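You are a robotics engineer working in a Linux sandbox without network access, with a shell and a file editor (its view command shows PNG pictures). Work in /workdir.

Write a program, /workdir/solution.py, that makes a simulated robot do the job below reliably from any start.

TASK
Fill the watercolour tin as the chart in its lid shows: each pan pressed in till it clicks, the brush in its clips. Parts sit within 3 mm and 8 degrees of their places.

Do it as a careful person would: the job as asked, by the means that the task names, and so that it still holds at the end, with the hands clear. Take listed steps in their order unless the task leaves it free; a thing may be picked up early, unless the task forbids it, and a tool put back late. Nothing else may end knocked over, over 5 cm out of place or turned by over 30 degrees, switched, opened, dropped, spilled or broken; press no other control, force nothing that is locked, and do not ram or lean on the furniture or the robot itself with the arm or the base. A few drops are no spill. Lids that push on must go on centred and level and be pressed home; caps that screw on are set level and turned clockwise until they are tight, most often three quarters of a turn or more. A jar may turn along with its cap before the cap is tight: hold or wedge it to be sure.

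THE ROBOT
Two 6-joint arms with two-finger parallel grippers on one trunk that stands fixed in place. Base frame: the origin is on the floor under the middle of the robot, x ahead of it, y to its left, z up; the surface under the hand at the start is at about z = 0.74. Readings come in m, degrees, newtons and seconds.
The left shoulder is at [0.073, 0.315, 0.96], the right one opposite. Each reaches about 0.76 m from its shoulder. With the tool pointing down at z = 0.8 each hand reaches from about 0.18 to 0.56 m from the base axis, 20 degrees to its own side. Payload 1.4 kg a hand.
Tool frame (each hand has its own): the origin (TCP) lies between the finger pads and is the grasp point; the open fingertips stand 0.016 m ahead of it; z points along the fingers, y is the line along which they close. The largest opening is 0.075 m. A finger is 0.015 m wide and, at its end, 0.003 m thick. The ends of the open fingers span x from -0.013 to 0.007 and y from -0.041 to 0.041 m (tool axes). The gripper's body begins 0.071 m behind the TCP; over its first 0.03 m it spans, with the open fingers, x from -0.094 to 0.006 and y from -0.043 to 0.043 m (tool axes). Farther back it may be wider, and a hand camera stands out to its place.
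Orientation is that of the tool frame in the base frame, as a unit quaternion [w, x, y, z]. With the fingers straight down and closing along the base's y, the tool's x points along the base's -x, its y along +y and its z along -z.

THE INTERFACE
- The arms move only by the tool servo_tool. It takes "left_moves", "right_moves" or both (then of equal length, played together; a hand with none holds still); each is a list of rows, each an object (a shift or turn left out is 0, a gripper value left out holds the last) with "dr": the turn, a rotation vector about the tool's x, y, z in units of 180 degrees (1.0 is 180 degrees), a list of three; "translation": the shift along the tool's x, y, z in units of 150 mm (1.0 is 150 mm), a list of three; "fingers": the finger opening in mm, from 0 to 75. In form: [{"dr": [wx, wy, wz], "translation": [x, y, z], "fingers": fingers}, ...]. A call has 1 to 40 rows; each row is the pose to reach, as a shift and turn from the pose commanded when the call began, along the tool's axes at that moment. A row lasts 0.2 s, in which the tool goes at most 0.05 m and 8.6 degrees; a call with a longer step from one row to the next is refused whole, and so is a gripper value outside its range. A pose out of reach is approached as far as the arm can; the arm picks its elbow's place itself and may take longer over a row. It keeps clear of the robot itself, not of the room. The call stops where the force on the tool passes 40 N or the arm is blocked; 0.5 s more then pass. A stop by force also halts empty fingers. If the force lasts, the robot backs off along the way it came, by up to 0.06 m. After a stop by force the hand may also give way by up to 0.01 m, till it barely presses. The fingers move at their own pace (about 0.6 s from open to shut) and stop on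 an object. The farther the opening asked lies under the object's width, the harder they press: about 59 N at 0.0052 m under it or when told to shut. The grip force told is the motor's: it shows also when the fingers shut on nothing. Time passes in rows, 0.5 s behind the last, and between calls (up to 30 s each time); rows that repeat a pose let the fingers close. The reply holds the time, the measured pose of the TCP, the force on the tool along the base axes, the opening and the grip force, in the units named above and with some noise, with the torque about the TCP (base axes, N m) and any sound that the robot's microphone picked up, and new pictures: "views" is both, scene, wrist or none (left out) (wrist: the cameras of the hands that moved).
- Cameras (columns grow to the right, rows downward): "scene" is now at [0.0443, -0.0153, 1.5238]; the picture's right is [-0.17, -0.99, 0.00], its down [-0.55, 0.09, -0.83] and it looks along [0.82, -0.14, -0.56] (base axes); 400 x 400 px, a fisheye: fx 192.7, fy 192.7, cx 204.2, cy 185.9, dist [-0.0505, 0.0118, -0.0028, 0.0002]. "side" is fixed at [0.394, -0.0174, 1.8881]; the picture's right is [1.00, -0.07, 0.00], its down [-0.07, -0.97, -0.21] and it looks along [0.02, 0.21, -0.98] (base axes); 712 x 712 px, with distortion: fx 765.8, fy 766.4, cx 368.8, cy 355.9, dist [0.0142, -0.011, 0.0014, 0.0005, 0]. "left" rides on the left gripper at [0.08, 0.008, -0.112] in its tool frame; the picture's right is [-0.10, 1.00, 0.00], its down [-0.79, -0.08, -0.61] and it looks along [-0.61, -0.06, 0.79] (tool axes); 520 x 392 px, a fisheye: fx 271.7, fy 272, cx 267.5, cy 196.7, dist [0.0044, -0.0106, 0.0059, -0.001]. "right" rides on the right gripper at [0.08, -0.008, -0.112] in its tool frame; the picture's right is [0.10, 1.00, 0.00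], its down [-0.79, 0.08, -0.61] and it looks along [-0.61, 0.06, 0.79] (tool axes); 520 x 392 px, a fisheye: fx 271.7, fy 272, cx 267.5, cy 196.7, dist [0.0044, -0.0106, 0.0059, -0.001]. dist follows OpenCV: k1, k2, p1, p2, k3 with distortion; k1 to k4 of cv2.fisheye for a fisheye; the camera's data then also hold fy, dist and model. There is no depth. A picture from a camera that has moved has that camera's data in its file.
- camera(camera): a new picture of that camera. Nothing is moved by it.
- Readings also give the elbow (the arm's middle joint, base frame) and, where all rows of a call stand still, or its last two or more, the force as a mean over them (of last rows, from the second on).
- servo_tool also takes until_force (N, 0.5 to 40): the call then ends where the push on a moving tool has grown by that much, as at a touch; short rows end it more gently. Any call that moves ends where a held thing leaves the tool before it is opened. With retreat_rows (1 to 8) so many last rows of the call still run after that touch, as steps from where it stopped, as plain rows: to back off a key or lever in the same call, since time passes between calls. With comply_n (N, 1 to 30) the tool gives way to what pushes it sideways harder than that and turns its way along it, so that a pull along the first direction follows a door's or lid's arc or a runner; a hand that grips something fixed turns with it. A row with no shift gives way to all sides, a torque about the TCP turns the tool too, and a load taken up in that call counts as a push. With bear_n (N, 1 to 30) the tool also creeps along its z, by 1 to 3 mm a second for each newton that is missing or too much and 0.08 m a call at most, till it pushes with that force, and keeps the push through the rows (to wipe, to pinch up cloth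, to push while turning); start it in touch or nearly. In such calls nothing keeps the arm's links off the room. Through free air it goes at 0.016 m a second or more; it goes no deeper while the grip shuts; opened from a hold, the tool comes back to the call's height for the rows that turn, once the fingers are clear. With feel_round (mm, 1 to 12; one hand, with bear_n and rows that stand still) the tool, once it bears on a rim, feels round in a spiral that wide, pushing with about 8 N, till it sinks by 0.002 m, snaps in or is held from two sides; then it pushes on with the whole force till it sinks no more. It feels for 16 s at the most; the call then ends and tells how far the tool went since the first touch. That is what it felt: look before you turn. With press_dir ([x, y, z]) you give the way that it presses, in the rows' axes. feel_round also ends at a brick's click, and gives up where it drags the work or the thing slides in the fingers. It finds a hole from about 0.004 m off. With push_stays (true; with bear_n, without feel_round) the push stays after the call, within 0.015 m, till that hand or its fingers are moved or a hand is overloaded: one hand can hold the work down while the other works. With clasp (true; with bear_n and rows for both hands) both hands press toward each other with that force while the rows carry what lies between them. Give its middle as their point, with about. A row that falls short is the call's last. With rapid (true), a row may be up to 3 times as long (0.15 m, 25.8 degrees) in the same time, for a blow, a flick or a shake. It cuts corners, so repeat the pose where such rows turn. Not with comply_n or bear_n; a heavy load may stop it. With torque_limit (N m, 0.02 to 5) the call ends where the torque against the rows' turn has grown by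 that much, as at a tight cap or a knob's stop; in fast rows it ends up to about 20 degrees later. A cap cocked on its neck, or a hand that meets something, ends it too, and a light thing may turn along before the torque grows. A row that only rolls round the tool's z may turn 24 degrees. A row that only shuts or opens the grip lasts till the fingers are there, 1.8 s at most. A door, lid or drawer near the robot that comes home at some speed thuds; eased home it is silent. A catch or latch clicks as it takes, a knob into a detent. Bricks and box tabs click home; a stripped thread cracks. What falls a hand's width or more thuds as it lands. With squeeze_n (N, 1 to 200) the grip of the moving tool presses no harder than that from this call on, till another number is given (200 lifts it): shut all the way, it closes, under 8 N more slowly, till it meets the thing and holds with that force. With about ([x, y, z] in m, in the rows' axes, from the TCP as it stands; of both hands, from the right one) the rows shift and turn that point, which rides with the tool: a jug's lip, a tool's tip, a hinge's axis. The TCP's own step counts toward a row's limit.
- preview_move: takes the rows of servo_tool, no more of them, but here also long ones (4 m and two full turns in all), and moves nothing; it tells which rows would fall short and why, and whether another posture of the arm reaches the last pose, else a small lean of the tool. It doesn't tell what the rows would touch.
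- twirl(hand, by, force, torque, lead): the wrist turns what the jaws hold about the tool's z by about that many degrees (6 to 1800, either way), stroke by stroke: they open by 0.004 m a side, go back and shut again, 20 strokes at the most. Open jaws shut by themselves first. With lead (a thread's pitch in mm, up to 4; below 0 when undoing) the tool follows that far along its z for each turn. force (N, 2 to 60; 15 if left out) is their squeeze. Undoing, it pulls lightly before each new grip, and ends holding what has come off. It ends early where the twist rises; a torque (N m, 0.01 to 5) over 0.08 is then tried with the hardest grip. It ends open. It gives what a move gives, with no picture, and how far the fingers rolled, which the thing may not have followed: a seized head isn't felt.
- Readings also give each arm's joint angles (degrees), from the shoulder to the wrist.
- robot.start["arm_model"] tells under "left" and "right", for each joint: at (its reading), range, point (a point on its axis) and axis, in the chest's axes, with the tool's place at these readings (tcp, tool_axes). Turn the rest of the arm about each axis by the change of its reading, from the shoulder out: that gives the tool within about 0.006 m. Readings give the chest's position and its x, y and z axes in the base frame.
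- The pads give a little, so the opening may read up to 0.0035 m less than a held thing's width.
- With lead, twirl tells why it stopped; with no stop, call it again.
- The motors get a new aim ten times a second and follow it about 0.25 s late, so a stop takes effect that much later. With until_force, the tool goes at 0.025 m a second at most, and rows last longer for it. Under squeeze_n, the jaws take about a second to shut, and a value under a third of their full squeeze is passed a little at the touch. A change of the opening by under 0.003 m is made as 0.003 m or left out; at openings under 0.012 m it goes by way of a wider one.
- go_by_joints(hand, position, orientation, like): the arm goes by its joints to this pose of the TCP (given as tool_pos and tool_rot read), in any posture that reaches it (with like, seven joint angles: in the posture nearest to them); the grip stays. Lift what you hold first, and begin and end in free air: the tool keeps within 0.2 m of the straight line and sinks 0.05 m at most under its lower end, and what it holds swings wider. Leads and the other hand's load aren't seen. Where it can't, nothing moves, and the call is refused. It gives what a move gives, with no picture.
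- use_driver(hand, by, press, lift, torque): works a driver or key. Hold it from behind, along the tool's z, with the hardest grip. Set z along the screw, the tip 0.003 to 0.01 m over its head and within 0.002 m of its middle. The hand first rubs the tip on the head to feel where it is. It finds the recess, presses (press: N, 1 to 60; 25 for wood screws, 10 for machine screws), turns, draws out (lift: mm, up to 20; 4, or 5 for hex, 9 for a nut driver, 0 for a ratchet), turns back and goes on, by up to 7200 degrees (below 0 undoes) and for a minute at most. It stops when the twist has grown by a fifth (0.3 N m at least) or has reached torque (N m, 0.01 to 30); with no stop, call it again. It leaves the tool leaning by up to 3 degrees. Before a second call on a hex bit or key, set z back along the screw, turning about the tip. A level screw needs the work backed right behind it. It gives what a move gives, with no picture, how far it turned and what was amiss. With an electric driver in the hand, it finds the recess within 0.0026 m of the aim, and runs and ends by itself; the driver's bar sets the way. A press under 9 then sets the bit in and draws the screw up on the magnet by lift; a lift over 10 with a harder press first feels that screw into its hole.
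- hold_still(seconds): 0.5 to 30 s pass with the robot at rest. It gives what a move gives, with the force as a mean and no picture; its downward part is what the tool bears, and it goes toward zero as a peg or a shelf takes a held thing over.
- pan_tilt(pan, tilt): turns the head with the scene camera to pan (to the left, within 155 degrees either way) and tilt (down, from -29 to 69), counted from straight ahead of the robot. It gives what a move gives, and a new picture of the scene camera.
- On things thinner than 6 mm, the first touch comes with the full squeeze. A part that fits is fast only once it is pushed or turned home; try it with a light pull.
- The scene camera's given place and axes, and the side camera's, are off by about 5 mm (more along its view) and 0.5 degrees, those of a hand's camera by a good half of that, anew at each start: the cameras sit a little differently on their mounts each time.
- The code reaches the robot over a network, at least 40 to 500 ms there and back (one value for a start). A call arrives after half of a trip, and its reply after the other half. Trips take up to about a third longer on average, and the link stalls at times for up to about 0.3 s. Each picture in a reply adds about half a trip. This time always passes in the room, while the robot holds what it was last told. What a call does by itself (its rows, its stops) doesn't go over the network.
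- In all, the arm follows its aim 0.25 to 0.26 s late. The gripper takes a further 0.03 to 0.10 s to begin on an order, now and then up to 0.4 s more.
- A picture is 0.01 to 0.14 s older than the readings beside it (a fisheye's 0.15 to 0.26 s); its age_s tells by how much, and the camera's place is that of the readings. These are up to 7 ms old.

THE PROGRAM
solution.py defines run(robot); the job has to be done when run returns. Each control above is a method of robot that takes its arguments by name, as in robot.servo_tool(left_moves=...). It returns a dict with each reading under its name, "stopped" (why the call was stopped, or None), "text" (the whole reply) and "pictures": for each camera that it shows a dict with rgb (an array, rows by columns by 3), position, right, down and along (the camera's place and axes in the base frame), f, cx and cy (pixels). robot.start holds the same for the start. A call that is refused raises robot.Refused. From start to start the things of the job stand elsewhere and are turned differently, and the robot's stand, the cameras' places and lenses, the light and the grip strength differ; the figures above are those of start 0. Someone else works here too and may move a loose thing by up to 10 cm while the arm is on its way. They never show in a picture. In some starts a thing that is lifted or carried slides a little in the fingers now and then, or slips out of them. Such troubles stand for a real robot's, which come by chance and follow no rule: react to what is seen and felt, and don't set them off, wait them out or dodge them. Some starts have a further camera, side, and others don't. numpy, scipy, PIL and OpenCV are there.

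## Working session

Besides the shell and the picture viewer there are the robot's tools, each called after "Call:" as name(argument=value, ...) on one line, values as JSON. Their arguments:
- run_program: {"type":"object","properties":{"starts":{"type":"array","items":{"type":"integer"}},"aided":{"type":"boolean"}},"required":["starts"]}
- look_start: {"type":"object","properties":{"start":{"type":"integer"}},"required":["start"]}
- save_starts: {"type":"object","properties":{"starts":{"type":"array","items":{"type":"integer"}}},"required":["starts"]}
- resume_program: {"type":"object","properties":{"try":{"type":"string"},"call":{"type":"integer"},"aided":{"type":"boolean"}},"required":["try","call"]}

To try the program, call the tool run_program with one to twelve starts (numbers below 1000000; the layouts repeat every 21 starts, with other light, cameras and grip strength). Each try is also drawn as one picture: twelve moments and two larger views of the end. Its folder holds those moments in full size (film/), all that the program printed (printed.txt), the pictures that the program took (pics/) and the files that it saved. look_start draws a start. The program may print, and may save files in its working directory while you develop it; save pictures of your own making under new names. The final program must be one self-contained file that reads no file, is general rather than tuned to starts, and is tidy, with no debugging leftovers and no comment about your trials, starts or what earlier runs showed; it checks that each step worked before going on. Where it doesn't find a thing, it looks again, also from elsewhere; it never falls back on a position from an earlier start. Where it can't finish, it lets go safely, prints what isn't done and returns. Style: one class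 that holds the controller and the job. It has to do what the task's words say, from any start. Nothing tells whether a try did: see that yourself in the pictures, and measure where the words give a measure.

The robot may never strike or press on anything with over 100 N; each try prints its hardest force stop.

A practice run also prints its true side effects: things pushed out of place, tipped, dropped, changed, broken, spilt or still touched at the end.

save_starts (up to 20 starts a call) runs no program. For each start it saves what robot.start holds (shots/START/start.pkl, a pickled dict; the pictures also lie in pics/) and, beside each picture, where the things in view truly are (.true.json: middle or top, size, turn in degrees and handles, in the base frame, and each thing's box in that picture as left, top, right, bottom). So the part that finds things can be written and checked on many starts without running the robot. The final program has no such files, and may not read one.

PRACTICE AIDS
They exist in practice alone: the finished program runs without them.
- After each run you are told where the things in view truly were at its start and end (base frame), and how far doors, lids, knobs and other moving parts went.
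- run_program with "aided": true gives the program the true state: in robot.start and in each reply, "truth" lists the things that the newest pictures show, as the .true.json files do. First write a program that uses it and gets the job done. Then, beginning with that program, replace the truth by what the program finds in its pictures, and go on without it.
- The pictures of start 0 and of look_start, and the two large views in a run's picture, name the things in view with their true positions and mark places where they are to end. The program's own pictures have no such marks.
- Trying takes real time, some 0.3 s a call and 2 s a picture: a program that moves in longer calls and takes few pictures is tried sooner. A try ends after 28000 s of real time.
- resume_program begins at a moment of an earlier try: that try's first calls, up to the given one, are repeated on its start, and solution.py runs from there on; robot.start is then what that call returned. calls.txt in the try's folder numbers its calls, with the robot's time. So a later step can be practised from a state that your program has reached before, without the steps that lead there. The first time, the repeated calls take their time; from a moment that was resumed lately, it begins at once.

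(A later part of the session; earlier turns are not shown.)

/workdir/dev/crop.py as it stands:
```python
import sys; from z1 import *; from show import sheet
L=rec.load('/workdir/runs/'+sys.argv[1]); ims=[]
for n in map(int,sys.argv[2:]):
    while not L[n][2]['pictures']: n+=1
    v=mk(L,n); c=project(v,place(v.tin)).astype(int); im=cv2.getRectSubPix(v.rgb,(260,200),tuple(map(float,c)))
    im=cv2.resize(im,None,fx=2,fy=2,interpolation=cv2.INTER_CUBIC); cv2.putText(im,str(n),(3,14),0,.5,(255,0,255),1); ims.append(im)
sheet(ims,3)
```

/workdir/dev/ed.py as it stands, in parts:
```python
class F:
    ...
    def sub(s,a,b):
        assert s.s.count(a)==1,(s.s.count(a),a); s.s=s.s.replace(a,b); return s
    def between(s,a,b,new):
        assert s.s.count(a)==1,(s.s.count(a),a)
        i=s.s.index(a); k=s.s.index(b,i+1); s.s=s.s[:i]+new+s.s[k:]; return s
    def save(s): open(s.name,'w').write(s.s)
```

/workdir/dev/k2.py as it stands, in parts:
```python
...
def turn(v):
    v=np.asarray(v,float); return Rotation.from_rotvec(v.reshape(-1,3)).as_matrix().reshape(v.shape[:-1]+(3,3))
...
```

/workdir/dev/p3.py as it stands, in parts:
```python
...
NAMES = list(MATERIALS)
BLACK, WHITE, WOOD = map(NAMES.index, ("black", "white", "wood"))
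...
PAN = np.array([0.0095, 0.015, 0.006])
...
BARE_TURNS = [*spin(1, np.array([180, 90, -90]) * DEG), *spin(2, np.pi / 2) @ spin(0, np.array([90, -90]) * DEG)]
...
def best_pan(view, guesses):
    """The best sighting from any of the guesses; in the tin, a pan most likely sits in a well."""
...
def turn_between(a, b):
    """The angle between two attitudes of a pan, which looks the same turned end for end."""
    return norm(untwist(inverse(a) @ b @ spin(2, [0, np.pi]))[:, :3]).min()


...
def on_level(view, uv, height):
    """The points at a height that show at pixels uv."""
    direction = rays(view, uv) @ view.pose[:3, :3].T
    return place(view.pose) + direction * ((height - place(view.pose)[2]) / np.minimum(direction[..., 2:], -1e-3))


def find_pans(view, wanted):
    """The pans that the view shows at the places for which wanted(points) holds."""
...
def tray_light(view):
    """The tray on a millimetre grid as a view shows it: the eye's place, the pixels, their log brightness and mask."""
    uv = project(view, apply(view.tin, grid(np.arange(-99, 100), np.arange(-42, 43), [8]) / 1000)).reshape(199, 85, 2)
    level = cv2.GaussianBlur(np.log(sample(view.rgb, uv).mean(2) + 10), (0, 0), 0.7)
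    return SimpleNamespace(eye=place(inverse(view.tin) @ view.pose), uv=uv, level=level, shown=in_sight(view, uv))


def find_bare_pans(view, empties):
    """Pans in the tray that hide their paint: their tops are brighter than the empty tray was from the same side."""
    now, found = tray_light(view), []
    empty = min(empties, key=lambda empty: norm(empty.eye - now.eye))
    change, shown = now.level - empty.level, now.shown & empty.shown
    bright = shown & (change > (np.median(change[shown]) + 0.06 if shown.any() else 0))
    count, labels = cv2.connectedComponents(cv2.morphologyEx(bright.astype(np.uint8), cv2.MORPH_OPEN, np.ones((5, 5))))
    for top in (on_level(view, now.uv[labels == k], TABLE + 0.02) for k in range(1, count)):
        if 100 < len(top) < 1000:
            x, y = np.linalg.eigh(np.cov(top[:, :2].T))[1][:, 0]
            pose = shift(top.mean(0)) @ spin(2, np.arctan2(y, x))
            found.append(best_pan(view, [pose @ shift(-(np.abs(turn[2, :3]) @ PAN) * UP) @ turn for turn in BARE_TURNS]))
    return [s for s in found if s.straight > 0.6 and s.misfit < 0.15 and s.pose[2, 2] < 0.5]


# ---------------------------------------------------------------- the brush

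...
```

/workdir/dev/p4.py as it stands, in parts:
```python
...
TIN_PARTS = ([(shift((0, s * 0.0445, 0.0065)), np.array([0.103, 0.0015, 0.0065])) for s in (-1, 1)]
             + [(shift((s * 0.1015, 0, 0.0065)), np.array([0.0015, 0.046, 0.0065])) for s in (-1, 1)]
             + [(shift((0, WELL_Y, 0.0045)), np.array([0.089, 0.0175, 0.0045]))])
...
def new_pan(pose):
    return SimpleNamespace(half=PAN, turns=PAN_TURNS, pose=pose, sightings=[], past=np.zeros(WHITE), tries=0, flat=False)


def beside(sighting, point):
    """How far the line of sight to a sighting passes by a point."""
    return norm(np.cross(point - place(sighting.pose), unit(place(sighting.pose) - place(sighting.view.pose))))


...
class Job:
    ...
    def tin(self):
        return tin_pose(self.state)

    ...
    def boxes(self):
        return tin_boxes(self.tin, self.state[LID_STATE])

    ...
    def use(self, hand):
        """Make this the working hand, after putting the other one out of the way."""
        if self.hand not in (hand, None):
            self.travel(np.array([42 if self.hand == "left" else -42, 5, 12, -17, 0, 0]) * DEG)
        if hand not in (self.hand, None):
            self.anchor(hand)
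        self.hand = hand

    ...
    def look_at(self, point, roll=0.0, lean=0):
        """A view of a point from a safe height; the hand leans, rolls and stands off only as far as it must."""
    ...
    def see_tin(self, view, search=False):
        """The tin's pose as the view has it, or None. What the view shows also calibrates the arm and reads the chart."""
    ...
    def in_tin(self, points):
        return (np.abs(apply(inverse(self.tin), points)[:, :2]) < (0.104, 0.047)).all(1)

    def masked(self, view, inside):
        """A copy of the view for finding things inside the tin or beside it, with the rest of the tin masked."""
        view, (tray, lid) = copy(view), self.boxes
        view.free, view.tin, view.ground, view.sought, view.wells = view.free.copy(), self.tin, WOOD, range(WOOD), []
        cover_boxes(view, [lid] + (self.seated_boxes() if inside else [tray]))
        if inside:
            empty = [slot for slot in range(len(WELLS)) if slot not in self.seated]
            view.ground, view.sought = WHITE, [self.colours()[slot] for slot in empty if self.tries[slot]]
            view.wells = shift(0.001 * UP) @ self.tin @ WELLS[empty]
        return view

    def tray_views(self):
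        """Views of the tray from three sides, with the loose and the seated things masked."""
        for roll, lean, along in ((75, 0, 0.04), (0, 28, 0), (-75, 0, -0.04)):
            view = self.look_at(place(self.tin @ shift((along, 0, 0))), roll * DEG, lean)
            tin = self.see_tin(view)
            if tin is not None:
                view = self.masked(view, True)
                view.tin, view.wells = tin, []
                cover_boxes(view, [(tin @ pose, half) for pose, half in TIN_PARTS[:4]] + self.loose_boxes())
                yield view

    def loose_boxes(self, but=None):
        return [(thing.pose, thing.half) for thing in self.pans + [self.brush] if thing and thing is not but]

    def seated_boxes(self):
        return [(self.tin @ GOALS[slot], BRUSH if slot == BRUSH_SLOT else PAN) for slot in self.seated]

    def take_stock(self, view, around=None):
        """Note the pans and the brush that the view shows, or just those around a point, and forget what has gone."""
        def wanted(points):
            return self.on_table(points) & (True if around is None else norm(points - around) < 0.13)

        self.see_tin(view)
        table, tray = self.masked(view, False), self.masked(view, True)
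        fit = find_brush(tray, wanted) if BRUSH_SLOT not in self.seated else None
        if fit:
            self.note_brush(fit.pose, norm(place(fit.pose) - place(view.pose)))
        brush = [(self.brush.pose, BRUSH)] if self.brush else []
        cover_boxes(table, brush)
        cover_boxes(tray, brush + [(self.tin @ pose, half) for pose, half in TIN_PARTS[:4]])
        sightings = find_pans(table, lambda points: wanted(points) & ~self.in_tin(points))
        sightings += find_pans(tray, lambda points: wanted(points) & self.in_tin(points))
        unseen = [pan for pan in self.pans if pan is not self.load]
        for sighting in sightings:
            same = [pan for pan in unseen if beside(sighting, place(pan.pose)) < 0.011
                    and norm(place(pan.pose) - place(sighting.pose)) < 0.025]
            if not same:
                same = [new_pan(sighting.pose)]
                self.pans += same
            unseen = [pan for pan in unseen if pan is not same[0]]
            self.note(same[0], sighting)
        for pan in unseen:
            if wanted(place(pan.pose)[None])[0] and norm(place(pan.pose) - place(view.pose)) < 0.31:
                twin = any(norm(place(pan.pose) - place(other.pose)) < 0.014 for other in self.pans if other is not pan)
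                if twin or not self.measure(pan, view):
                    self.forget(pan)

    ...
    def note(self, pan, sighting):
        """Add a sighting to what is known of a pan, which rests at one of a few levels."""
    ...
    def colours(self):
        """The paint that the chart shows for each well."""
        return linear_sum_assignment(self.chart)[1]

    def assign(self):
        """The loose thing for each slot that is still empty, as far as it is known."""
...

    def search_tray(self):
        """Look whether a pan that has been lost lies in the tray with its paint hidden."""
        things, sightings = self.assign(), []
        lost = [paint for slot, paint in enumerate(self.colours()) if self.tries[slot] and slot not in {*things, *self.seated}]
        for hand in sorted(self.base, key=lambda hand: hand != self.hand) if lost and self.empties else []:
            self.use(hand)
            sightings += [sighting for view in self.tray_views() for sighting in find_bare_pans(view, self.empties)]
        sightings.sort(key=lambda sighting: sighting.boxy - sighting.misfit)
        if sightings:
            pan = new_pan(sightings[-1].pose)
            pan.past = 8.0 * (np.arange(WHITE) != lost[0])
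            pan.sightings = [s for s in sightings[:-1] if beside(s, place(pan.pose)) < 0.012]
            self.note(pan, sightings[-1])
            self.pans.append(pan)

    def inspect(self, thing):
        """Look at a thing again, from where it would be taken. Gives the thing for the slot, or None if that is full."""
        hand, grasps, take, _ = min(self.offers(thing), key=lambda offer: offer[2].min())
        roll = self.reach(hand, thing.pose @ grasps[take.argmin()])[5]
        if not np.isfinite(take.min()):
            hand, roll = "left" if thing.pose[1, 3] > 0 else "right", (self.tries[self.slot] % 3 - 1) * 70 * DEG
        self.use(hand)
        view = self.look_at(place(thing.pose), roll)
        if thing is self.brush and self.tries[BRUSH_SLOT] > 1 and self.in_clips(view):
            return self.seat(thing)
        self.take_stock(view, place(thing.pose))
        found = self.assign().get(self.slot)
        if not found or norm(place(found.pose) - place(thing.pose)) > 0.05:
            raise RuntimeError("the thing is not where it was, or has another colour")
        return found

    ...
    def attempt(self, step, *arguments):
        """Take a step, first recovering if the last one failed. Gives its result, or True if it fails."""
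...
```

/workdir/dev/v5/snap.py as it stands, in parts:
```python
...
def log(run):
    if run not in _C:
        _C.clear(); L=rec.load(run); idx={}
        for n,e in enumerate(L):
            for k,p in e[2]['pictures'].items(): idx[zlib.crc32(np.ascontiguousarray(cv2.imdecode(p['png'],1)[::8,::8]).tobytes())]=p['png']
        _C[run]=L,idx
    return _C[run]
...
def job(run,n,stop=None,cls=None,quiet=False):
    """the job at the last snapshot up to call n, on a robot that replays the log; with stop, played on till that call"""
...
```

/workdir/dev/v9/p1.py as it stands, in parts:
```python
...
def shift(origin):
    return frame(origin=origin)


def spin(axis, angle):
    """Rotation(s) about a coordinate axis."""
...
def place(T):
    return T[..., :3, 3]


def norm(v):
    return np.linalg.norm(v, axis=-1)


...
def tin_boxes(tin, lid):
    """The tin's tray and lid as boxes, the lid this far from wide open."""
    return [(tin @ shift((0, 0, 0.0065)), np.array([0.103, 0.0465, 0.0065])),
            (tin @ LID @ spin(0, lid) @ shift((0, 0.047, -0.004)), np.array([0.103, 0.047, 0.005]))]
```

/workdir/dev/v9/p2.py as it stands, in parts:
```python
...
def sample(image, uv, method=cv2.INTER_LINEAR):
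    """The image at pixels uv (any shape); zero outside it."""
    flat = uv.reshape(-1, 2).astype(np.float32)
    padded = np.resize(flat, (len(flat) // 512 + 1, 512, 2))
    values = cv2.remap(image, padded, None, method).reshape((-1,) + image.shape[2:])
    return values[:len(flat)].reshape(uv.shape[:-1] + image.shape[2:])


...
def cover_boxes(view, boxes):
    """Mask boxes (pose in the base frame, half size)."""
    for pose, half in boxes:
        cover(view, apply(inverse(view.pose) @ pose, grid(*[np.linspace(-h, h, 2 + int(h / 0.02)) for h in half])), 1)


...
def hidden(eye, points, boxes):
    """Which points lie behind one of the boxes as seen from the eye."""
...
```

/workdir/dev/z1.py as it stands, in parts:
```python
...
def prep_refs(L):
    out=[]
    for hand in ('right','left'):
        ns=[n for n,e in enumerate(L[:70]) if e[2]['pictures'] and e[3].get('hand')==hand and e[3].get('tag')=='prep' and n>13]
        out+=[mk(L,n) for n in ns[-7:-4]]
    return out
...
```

View /workdir/dev/m1.png

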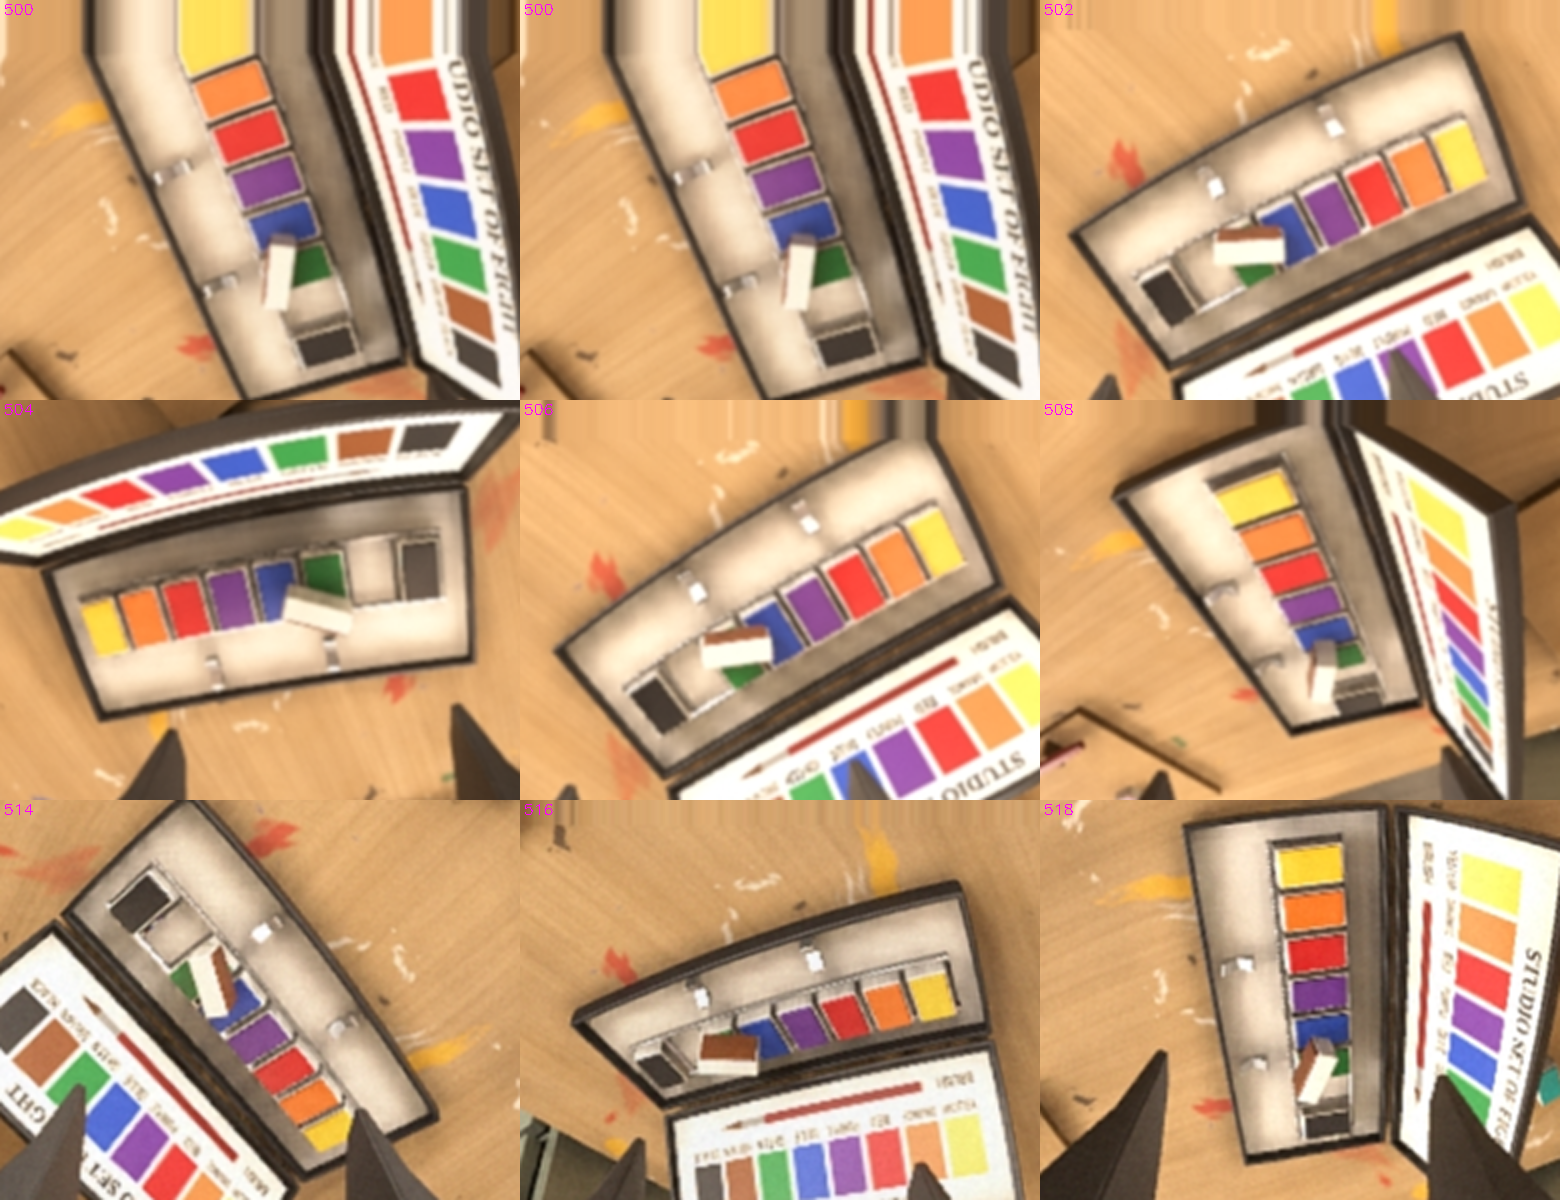

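```bash
cd /workdir/dev; cat > e3.py <<'E'
from ed import F
f=F('p3.py')
f.sub('''np.log(sample(view.rgb, uv).mean(2) + 10)''','''np.log(sample(view.rgb, uv).min(2) + 10.0)''')
f.sub('''its log brightness''' if 0 else '''the pixels, their log brightness and mask."""''','''the pixels, their log paleness and mask."""''')
f.between('''    for top in (on_level(view, now.uv[labels == k]''','# ---------------------------------------------------------------- the brush','''    for uv in (now.uv[labels == k] for k in range(1, count) if 100 < np.sum(labels == k) < 1000):
        guesses = []
        for top in (on_level(view, uv, TABLE + height) for height in (0.02, 0.033)):
            x, y = np.linalg.eigh(np.cov(top[:, :2].T))[1][:, 0]
            pose = shift(top.mean(0)) @ spin(2, np.arctan2(y, x))
            guesses += [pose @ shift(-(np.abs(turn[2, :3]) @ PAN) * UP) @ turn for turn in BARE_TURNS]
        found.append(best_pan(view, guesses))
    return [s for s in found if s.straight > 0.6 and s.misfit < 0.2 and s.pose[2, 2] < 0.5]


''')
f.save()
f=F('p4.py')
f.between('''    def tray_views(self):''','''    def loose_boxes(''','''    def tray_views(self):
        """Views of the tray from three sides, with its walls, its lid and the loose things masked."""
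        for roll, lean, along in ((75, 0, 0.04), (0, 28, 0), (-75, 0, -0.04)):
            view = self.look_at(place(self.tin @ shift((along, 0, 0))), roll * DEG, lean)
            view.tin, view.ground, view.wells = self.see_tin(view), WHITE, []
            if view.tin is not None:
                cover_boxes(view, [(view.tin @ pose, half) for pose, half in TIN_PARTS[:4]] + self.boxes[1:] + self.loose_boxes())
                yield view

''')
f.sub('''        cover_boxes(view, [lid] + (self.seated_boxes() if inside else [tray]))
''','''        piled = [place(pan.pose) for pan in self.pans if pan.pose[2, 3] > TABLE + 0.017]
        seated = [box for box in self.seated_boxes() if all(norm(place(box[0]) - at) > 0.04 for at in piled)]
        cover_boxes(view, [lid] + (seated if inside else [tray]))
''')
f.sub('''        sightings += find_pans(tray, lambda points: wanted(points) & self.in_tin(points))
''','''        sightings += filter(self.is_loose, find_pans(tray, lambda points: wanted(points) & self.in_tin(points)))
''')
f.sub('''    def take_stock(self, view, around=None):''','''    def is_loose(self, sighting):
        """Whether a sighting is of something else than a seated pan."""
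        return all(beside(sighting, place(pose)) > 0.004 or turn_between(sighting.pose, pose) > 25 * DEG
                   for pose, _ in self.seated_boxes())

    def take_stock(self, view, around=None):''')
f.between('''    def search_tray(self):''','''    def inspect(''','''    def search_tray(self):
        """Look whether a pan that has been lost lies on the seated ones, or in the tray with its paint hidden."""
        things, sightings = self.assign(), []
        lost = [paint for slot, paint in enumerate(self.colours()) if self.tries[slot] and slot not in {*things, *self.seated}]
        for hand in sorted(self.base, key=lambda hand: hand != self.hand) if lost and self.empties else []:
            self.use(hand)
            for view in self.tray_views():
                view.sought = lost
                found = find_bare_pans(view, self.empties) + find_pans(view, self.in_tin)
                sightings += [s for s in found if s.colour[lost].min() < 3 and self.is_loose(s)]
        if sightings:
            *others, best = sorted(sightings, key=lambda sighting: sighting.boxy - sighting.misfit)
            pan = new_pan(best.pose)
            pan.past = 8.0 * (np.arange(WHITE) != lost[best.colour[lost].argmin()])
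            pan.sightings = [s for s in others if beside(s, place(best.pose)) < 0.015]
            self.note(pan, best)
            self.pans.append(pan)

''')
f.save()
E
python e3.py
cat > z6.py <<'E'
import snap,sys,dbg,p4,re,glob
from p4 import *
from z1 import prep_refs
import rec
np.set_printoptions(suppress=True,linewidth=220,precision=1)
class Z(dbg.Dbg):
    def search_tray(s):
        fb,fp=p4.find_bare_pans,p4.find_pans; n=s.robot.n; k=len(s.pans)
        def show(kind,F):
            for p in F:
                if V: s.say('     ',kind,s.err(p.pose),'misfit %.2f str %.2f boxy %.2f paint %d'%(p.misfit,p.straight,p.boxy,p.paint),NAMES[p.colour.argmin()],'%.1f'%p.colour[s.slot],s.is_loose(p))
            return F
        p4.find_bare_pans=lambda v,e:show('bare',fb(v,e)); p4.find_pans=lambda v,w:show('pain',fp(v,w))
        try: s.say=lambda *a:print(s.robot.n,*a); super().search_tray()
        finally: p4.find_bare_pans,p4.find_pans=fb,fp
        raise snap.Stop
V=sys.argv[1]=='v'
for arg in sys.argv[2:]:
    run,*ns=arg.split(':'); R='/workdir/runs/'+run
    ns=ns or [l.split()[0] for l in open(R+'/dbg.txt') if 'TRAY' in l]
    E=[]
    for v in prep_refs(snap.log(R)[0]):
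        cover_boxes(v,[(v.tin@p,h) for p,h in TIN_PARTS[:4]]+tin_boxes(v.tin,v.lid)[1:]); E.append(tray_light(v))
    print(run)
    for n in ns:
        j=snap.job(run,int(n)-5,cls=Z,quiet=True); j.empties=E
        try: j.attempt(j.advance)
        except snap.Stop: pass
E
OPENBLAS_NUM_THREADS=1 python z6.py v 049_start300:518:544 049_start302:219:443 049_start305:635:749
```

```text
049_start300
506       bare err [ 0.5 -0.5 -4.7] tilt 90/90 misfit 0.05 str 0.88 boxy 0.78 paint 215 brown 0.0 True
506       pain err [ 0.5 -0.5 -4.8] tilt 90/90 misfit 0.05 str 0.87 boxy 0.77 paint 215 brown 0.0 True
514       bare err [ 1.1 -1.2 -1.6] tilt 90/90 misfit 0.09 str 0.84 boxy 0.80 paint 215 brown 0.0 True
514       pain err [ 1.1 -1.2 -1.5] tilt 90/90 misfit 0.09 str 0.84 boxy 0.80 paint 215 brown 0.0 True
516       pain err [ 2.   1.3 -0.4] tilt 90/90 misfit 0.06 str 0.77 boxy 0.68 paint 360 brown 0.0 True
518       pain err [-0.3 -0.7  0.4] tilt 90/90 misfit 0.11 str 0.88 boxy 0.80 paint 188 brown 0.0 True
518   TRAY [(6, 'err [ 0.3 -0.7 -3.8] tilt 90/90')]
532       bare err [ 1.2 -0.9 -1.3] tilt 90/90 misfit 0.05 str 0.89 boxy 0.73 paint 226 brown 0.0 True
532       pain err [ 1.3 -0.9 -1.3] tilt 90/90 misfit 0.05 str 0.89 boxy 0.73 paint 226 brown 0.0 True
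540       bare err [ 1.3 -1.  -1.1] tilt 90/90 misfit 0.09 str 0.85 boxy 0.78 paint 213 brown 0.0 True
540       pain err [ 1.3 -1.  -1.1] tilt 90/90 misfit 0.09 str 0.85 boxy 0.78 paint 214 brown 0.0 True
542       pain err [ 0.3 -0.5  1.4] tilt 90/90 misfit 0.08 str 0.84 boxy 0.62 paint 369 brown 0.0 True
544       pain err [-2.  -0.2  2.8] tilt 90/90 misfit 0.11 str 0.85 boxy 0.72 paint 189 brown 0.0 True
544   TRAY [(6, 'err [ 1.3 -0.9 -1.2] tilt 90/90')]
049_start302
207       bare err [  0.6  -1.3 -11.4] tilt 94/90 misfit 0.12 str 0.87 boxy 0.64 paint 43 yellow 0.0 True
209       bare err [ 7.1  3.2 -5.8] tilt 90/90 misfit 0.11 str 0.92 boxy 0.85 paint 221 purple 0.0 True
209       pain err [ 7.3  3.3 -6. ] tilt 90/90 misfit 0.11 str 0.92 boxy 0.85 paint 221 purple 0.0 True
211       bare err [  4.1  -2.5 -12.3] tilt 90/90 misfit 0.04 str 0.74 boxy 0.63 paint 27 yellow 0.0 True
215       bare err [ 2.7 -0.7 -6. ] tilt 90/90 misfit 0.06 str 0.90 boxy 0.77 paint 30 yellow 0.0 True
219   TRAY [(5, 'err [ 3.9  1.9 -1.4] tilt 90/90')]
431       bare err [-0.7  1.9 -4. ] tilt 90/90 misfit 0.02 str 0.82 boxy 0.82 paint 183 green 0.0 True
435       bare err [ 1.1  1.7 -4.8] tilt 90/90 misfit 0.05 str 0.73 boxy 0.73 paint 111 yellow 0.0 True
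439       bare err [-0.2  1.5 -1.7] tilt 90/90 misfit 0.07 str 0.71 boxy 0.71 paint 91 yellow 0.0 True
441       bare err [0.1 4.5 2. ] tilt 90/90 misfit 0.06 str 0.87 boxy 0.67 paint 222 green 0.0 True
441       pain err [ 0.8  1.3 -1.2] tilt 90/90 misfit 0.04 str 0.86 boxy 0.65 paint 215 green 0.0 True
443       bare err [1.1 2.6 0.5] tilt 90/90 misfit 0.04 str 0.85 boxy 0.80 paint 265 green 0.0 True
443   TRAY [(6, 'err [-0.1  2.  -2.2] tilt 90/90')]
049_start305
623       pain err [ -4.3   9.2 -15. ] tilt 1/0 misfit 0.16 str 0.69 boxy 0.69 paint 267 purple 0.0 True
625       pain err [1.1 0.6 2.3] tilt 0/0 misfit 0.09 str 0.82 boxy 0.82 paint 437 purple 0.0 True
627       pain err [ 1.9  1.2 -1.1] tilt 1/0 misfit 0.06 str 0.88 boxy 0.88 paint 549 purple 0.0 True
631       pain err [ 1.3 -0.6  2.2] tilt 0/0 misfit 0.06 str 0.92 boxy 0.92 paint 664 purple 0.0 True
633       pain err [ 4.2 -1.7 -2.5] tilt 0/0 misfit 0.08 str 0.88 boxy 0.70 paint 523 purple 0.0 True
635       pain err [ -3.5  -4.9 -19.3] tilt 0/0 misfit 0.06 str 0.88 boxy 0.88 paint 474 purple 0.0 True
635   TRAY [(6, 'err [ 1.4  0.1 -0.5] tilt 0/0')]
737       bare err [ 82.1   0.4 -18. ] tilt 86/0 misfit 0.08 str 0.67 boxy 0.51 paint 171 black 2.1 True
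737       pain err [-60.6   0.2  13.9] tilt 0/0 misfit 0.05 str 0.92 boxy 0.92 paint 681 purple 8.0 True
739       pain err [-58.4  -0.1   9.6] tilt 0/0 misfit 0.06 str 0.85 boxy 0.70 paint 521 purple 8.0 True
741       pain err [-64.4  -3.6  -6.4] tilt 0/0 misfit 0.07 str 0.92 boxy 0.92 paint 483 purple 8.0 True
745       pain err [-63.2   5.7   6.5] tilt 0/0 misfit 0.18 str 0.76 boxy 0.76 paint 405 purple 7.8 True
747       bare err [-57.2 -12.8  -3.4] tilt 91/0 misfit 0.20 str 0.88 boxy 0.59 paint 19 yellow 0.0 True
747       pain err [-60.7   2.4  13.7] tilt 0/0 misfit 0.09 str 0.84 boxy 0.84 paint 434 purple 8.0 True
749       pain err [-59.9   2.3  11.4] tilt 0/0 misfit 0.07 str 0.84 boxy 0.84 paint 548 purple 8.0 True
749   TRAY [(6, 'err [-60.6   0.6  11.6] tilt 0/0')]
```

```bash
cd /workdir/dev; OPENBLAS_NUM_THREADS=1 python z6.py v 049_start304:297:636 049_start305:219:272 049_start324 049_start327 049_start302:558 | cut -c1-130
```

```text
049_start304
285       bare err [ -3.2   1.2 -12.7] tilt 180/161 misfit 0.06 str 0.92 boxy 0.92 paint 4 yellow 0.0 True
289       bare err [-0.3 -0.9 -1.5] tilt 180/161 misfit 0.02 str 0.91 boxy 0.91 paint 9 yellow 0.0 True
293       bare err [-3.8 -0.7  7. ] tilt 180/161 misfit 0.03 str 0.92 boxy 0.92 paint 6 yellow 0.0 True
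297       bare err [-0.3 -3.2 -6.5] tilt 180/161 misfit 0.05 str 0.92 boxy 0.92 paint 4 yellow 0.0 True
297   TRAY [(4, 'err [-0.8 -1.1 -1.9] tilt 180/161')]
624       bare err [2.  0.9 1.4] tilt 90/180 misfit 0.06 str 0.69 boxy 0.64 paint 29 yellow 0.0 True
626       bare err [-4.4  0.7  5.3] tilt 180/180 misfit 0.11 str 0.87 boxy 0.67 paint 15 yellow 0.0 True
628       bare err [0.2 0.1 4.6] tilt 180/180 misfit 0.03 str 0.92 boxy 0.92 paint 2 yellow 0.0 True
632       bare err [0.4 0.3 0.2] tilt 180/180 misfit 0.03 str 0.92 boxy 0.92 paint 3 yellow 0.0 True
634       bare err [ 2.6  1.  -0.6] tilt 180/180 misfit 0.08 str 0.74 boxy 0.70 paint 16 yellow 0.0 True
636       bare err [ 17.4   0.1 -23.1] tilt 123/180 misfit 0.08 str 0.69 boxy 0.69 paint 3 yellow 0.0 True
636   TRAY [(6, 'err [ 0.9 -0.6 -0.9] tilt 180/180')]
049_start305
219   TRAY []
260       bare err [-0.5  0.5 -4.1] tilt 180/164 misfit 0.08 str 0.65 boxy 0.65 paint 0 yellow 0.0 True
272   TRAY [(1, 'err [-0.5  0.2 -3.1] tilt 180/164')]
049_start324
137       bare err [ 3.  -0.3  0.8] tilt 90/116 misfit 0.20 str 0.75 boxy 0.75 paint 93 yellow 0.0 True
141       bare err [-0.4  1.7 -3.7] tilt 114/116 misfit 0.07 str 0.84 boxy 0.77 paint 25 yellow 0.0 True
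149   TRAY [(2, 'err [-1.1  1.6 -0.9] tilt 114/116')]
461       bare err [-0.6  0.8  5.9] tilt 90/180 misfit 0.09 str 0.69 boxy 0.60 paint 33 yellow 0.0 True
465       bare err [0.2 0.5 0.4] tilt 180/180 misfit 0.06 str 0.92 boxy 0.92 paint 3 yellow 0.0 True
469       bare err [ 0.6 -2.   9.9] tilt 180/180 misfit 0.09 str 0.88 boxy 0.88 paint 3 yellow 0.0 True
473       bare err [-1.6  1.   2.7] tilt 180/180 misfit 0.06 str 0.91 boxy 0.91 paint 3 yellow 0.0 True
473   TRAY [(4, 'err [ 0.1  0.3 -0.7] tilt 180/180')]
653       bare err [ -1.   -1.4 -13.7] tilt 142/170 misfit 0.04 str 0.68 boxy 0.46 paint 0 yellow 0.0 True
653   TRAY [(1, 'err [-3.2 -5.  -1.6] tilt 142/170')]
709       bare err [ 2.9 -7.1 -1.8] tilt 90/169 misfit 0.07 str 0.65 boxy 0.65 paint 26 yellow 0.0 True
717       bare err [  0.2  -9.3 -10.4] tilt 90/169 misfit 0.04 str 0.69 boxy 0.51 paint 14 yellow 0.0 True
717       pain err [  5.9 -16.8 -22.5] tilt 67/169 misfit 0.21 str 0.60 boxy 0.52 paint 324 black 0.0 True
717   TRAY [(3, 'err [ 3.3 -7.4  1.2] tilt 90/169')]
049_start327
239       bare err [ 0.3 -3.2  1.8] tilt 90/95 misfit 0.05 str 0.92 boxy 0.92 paint 46 yellow 0.0 True
241       bare err [-5.6 -4.1  5. ] tilt 90/95 misfit 0.07 str 0.79 boxy 0.67 paint 342 brown 5.4 True
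243       bare err [ 4.1 -5.1 -9.3] tilt 90/95 misfit 0.05 str 0.84 boxy 0.79 paint 193 brown 4.0 True
247       bare err [ 3.1 -2.9 -6.2] tilt 90/95 misfit 0.04 str 0.89 boxy 0.77 paint 239 brown 4.8 True
249       bare err [ 10.3 -16.4 -11.9] tilt 90/95 misfit 0.18 str 0.67 boxy 0.55 paint 134 brown 3.1 True
251       bare err [-0.2 -3.9 -2.3] tilt 90/95 misfit 0.14 str 0.68 boxy 0.68 paint 39 yellow 0.0 True
251   TRAY [(2, 'err [ 0.1 -2.8 -0. ] tilt 90/95')]
402       bare err [  0.4  -2.5 -18.2] tilt 180/140 misfit 0.08 str 0.92 boxy 0.92 paint 1 yellow 0.0 True
410       bare err [ 1.1 -0.7  0.1] tilt 143/140 misfit 0.08 str 0.90 boxy 0.90 paint 10 yellow 0.0 True
412       bare err [-1.6 -4.8  4. ] tilt 152/140 misfit 0.06 str 0.92 boxy 0.92 paint 7 yellow 0.0 True
414       bare err [  2.3  -2.8 -13.2] tilt 144/140 misfit 0.08 str 0.92 boxy 0.84 paint 21 yellow 0.0 True
414   TRAY [(4, 'err [ 0.6 -1.7 -0.7] tilt 152/140')]
460       bare err [ -2.8   0.7 -13.1] tilt 90/95 misfit 0.04 str 0.81 boxy 0.81 paint 42 yellow 0.0 True
462       bare err [-4.8 -4.7  4.4] tilt 90/95 misfit 0.06 str 0.83 boxy 0.74 paint 337 brown 5.4 True
464       bare err [  5.8  -7.6 -12. ] tilt 90/95 misfit 0.06 str 0.80 boxy 0.74 paint 192 brown 3.8 True
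468       bare err [ 2.7 -3.1 -5.8] tilt 90/95 misfit 0.03 str 0.92 boxy 0.76 paint 236 brown 4.4 True
470       bare err [ 4.2 -9.3 -4. ] tilt 90/95 misfit 0.11 str 0.65 boxy 0.60 paint 153 brown 3.6 True
472       bare err [-0.2 -6.1 -4.8] tilt 90/95 misfit 0.14 str 0.68 boxy 0.68 paint 39 yellow 0.0 True
472   TRAY [(2, 'err [-1.3 -1.7 -1.6] tilt 90/95')]
049_start302
546       bare err [ -49.3 -124.1   12.3] tilt 90/0 misfit 0.02 str 0.83 boxy 0.83 paint 181 green 1.4 True
550       bare err [ -48.6 -123.5   13.1] tilt 90/0 misfit 0.05 str 0.73 boxy 0.73 paint 112 green 0.1 True
554       bare err [ -48.4 -124.6   13.9] tilt 90/0 misfit 0.07 str 0.70 boxy 0.70 paint 93 yellow 0.0 True
556       pain err [ -46.9 -129.8    9.9] tilt 89/0 misfit 0.06 str 0.85 boxy 0.68 paint 206 green 3.4 True
558       bare err [ -48.6 -123.8   15.5] tilt 90/0 misfit 0.04 str 0.85 boxy 0.85 paint 258 green 2.7 True
558       pain err [ -48.3 -123.    17.1] tilt 90/0 misfit 0.04 str 0.85 boxy 0.84 paint 262 green 2.6 True
558   TRAY [(6, 'err [ -48.6 -123.9   14.4] tilt 90/0')]
```

```bash
cd /workdir/dev; cp p3.py /tmp/p3_keep.py; sed -i 's/    return \[s for s in found if s.straight > 0.6 and s.misfit < 0.2 and s.pose\[2, 2\] < 0.5\]/    return found/' p3.py; OPENBLAS_NUM_THREADS=1 python z6.py v 049_start305:219:272 049_start324:653 | cut -c1-130; cp /tmp/p3_keep.py p3.py; python crop.py 049_start305 207 209 211 215 217 219; cp m1.png m2.png; python crop.py 049_start324 641 643 645 649 651 653; python -c "
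import cv2,numpy as np; cv2.imwrite('m1.png',np.vstack([cv2.imread('m2.png'),cv2.imread('m1.png')]))"
```

```text
049_start305
207       bare err [ 0.6 -1.3 -8.9] tilt 180/158 misfit 0.05 str 0.59 boxy 0.59 paint 1 yellow 0.0 True
207       bare err [ 51.4  28.5 -12.7] tilt 90/158 misfit 0.44 str 0.48 boxy 0.36 paint 30 yellow 0.0 True
207       bare err [ 83.6  38.7 -43.2] tilt 90/158 misfit 0.41 str 0.58 boxy 0.29 paint 19 yellow 0.0 True
209       bare err [  9.2  -3.7 -16. ] tilt 90/158 misfit 0.15 str 0.50 boxy 0.47 paint 8 yellow 0.0 True
209       bare err [16.5 56.   3.5] tilt 90/158 misfit 0.70 str 0.07 boxy 0.07 paint 14 yellow 0.0 True
217       bare err [-11.5  -8.9  13.3] tilt 180/158 misfit 0.11 str 0.49 boxy 0.49 paint 2 yellow 0.0 True
217       bare err [16.7 26.   3.6] tilt 0/158 misfit 0.45 str 0.56 boxy 0.47 paint 325 black 5.9 True
219       bare err [-8.6  2.1 10.4] tilt 180/158 misfit 0.05 str 0.56 boxy 0.56 paint 6 yellow 0.0 True
219   TRAY [(4, 'err [-1.  -1.6 -1.9] tilt 180/158')]
260       bare err [-0.5  0.5 -4.1] tilt 180/164 misfit 0.08 str 0.65 boxy 0.65 paint 0 yellow 0.0 True
262       bare err [-5.  -1.5  3.3] tilt 180/164 misfit 0.08 str 0.46 boxy 0.46 paint 2 yellow 0.0 True
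262       bare err [ 45.4  35.  -17.2] tilt 90/164 misfit 0.67 str 0.58 boxy 0.41 paint 16 yellow 0.0 True
264       bare err [ 6.5 -2.3 -9.8] tilt 180/164 misfit 0.09 str 0.40 boxy 0.40 paint 5 yellow 0.0 True
268       bare err [-0.6  2.7  4.8] tilt 147/164 misfit 0.04 str 0.55 boxy 0.55 paint 10 yellow 0.0 True
268       bare err [ 72.7  18.6 -26.4] tilt 90/164 misfit 0.35 str 0.14 boxy 0.12 paint 14 yellow 0.0 True
270       bare err [ 16.8 -12.3 -27.7] tilt 90/164 misfit 0.11 str 0.46 boxy 0.44 paint 7 yellow 0.0 True
270       bare err [55.2 35.9 -1.8] tilt 90/164 misfit 0.65 str 0.86 boxy 0.71 paint 12 yellow 0.0 True
272   TRAY [(5, 'err [-0.4 -0.1 -2.2] tilt 180/164')]
049_start324
641       bare err [  34.6 -157.9    3.4] tilt 44/170 misfit 0.12 str 0.13 boxy 0.13 paint 337 pink 4.6 True
641       bare err [ 11.5 -46.2   2.9] tilt 109/170 misfit 0.15 str 0.34 boxy 0.29 paint 53 yellow 0.0 True
641       bare err [-3.8 -9.1 -5.6] tilt 76/170 misfit 0.08 str 0.59 boxy 0.52 paint 55 yellow 0.0 True
643       bare err [-29.3 -85.   -6. ] tilt 90/170 misfit 0.18 str 0.25 boxy 0.09 paint 9 yellow 0.0 True
643       bare err [-42.5 -10.6   8.5] tilt 126/170 misfit 0.12 str 0.27 boxy 0.27 paint 1 yellow 0.0 True
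645       bare err [-2.2 -6.6 -1.2] tilt 90/170 misfit 0.11 str 0.44 boxy 0.44 paint 30 yellow 0.0 True
649       bare err [ -1.8  -7.2 -21.1] tilt 90/170 misfit 0.37 str 0.54 boxy 0.50 paint 16 yellow 0.0 True
653       bare err [  45.9 -159.8   -9.9] tilt 98/170 misfit 0.04 str 0.20 boxy 0.11 paint 4 yellow 0.0 True
653       bare err [  52.1 -133.   -31.5] tilt 90/170 misfit 0.07 str 0.18 boxy 0.18 paint 8 yellow 0.0 True
653       bare err [ 30.7 -79.6  -9.1] tilt 90/170 misfit 0.67 str 0.12 boxy 0.08 paint 32 yellow 0.0 True
653       bare err [ 24.8 -35.8  -8.5] tilt 180/170 misfit 0.16 str 0.16 boxy 0.16 paint 4 yellow 0.0 True
653       bare err [ -1.   -1.4 -13.7] tilt 142/170 misfit 0.04 str 0.68 boxy 0.46 paint 0 yellow 0.0 True
653   TRAY [(4, 'err [ -5.7 -10.9   0.6] tilt 76/170')]
```

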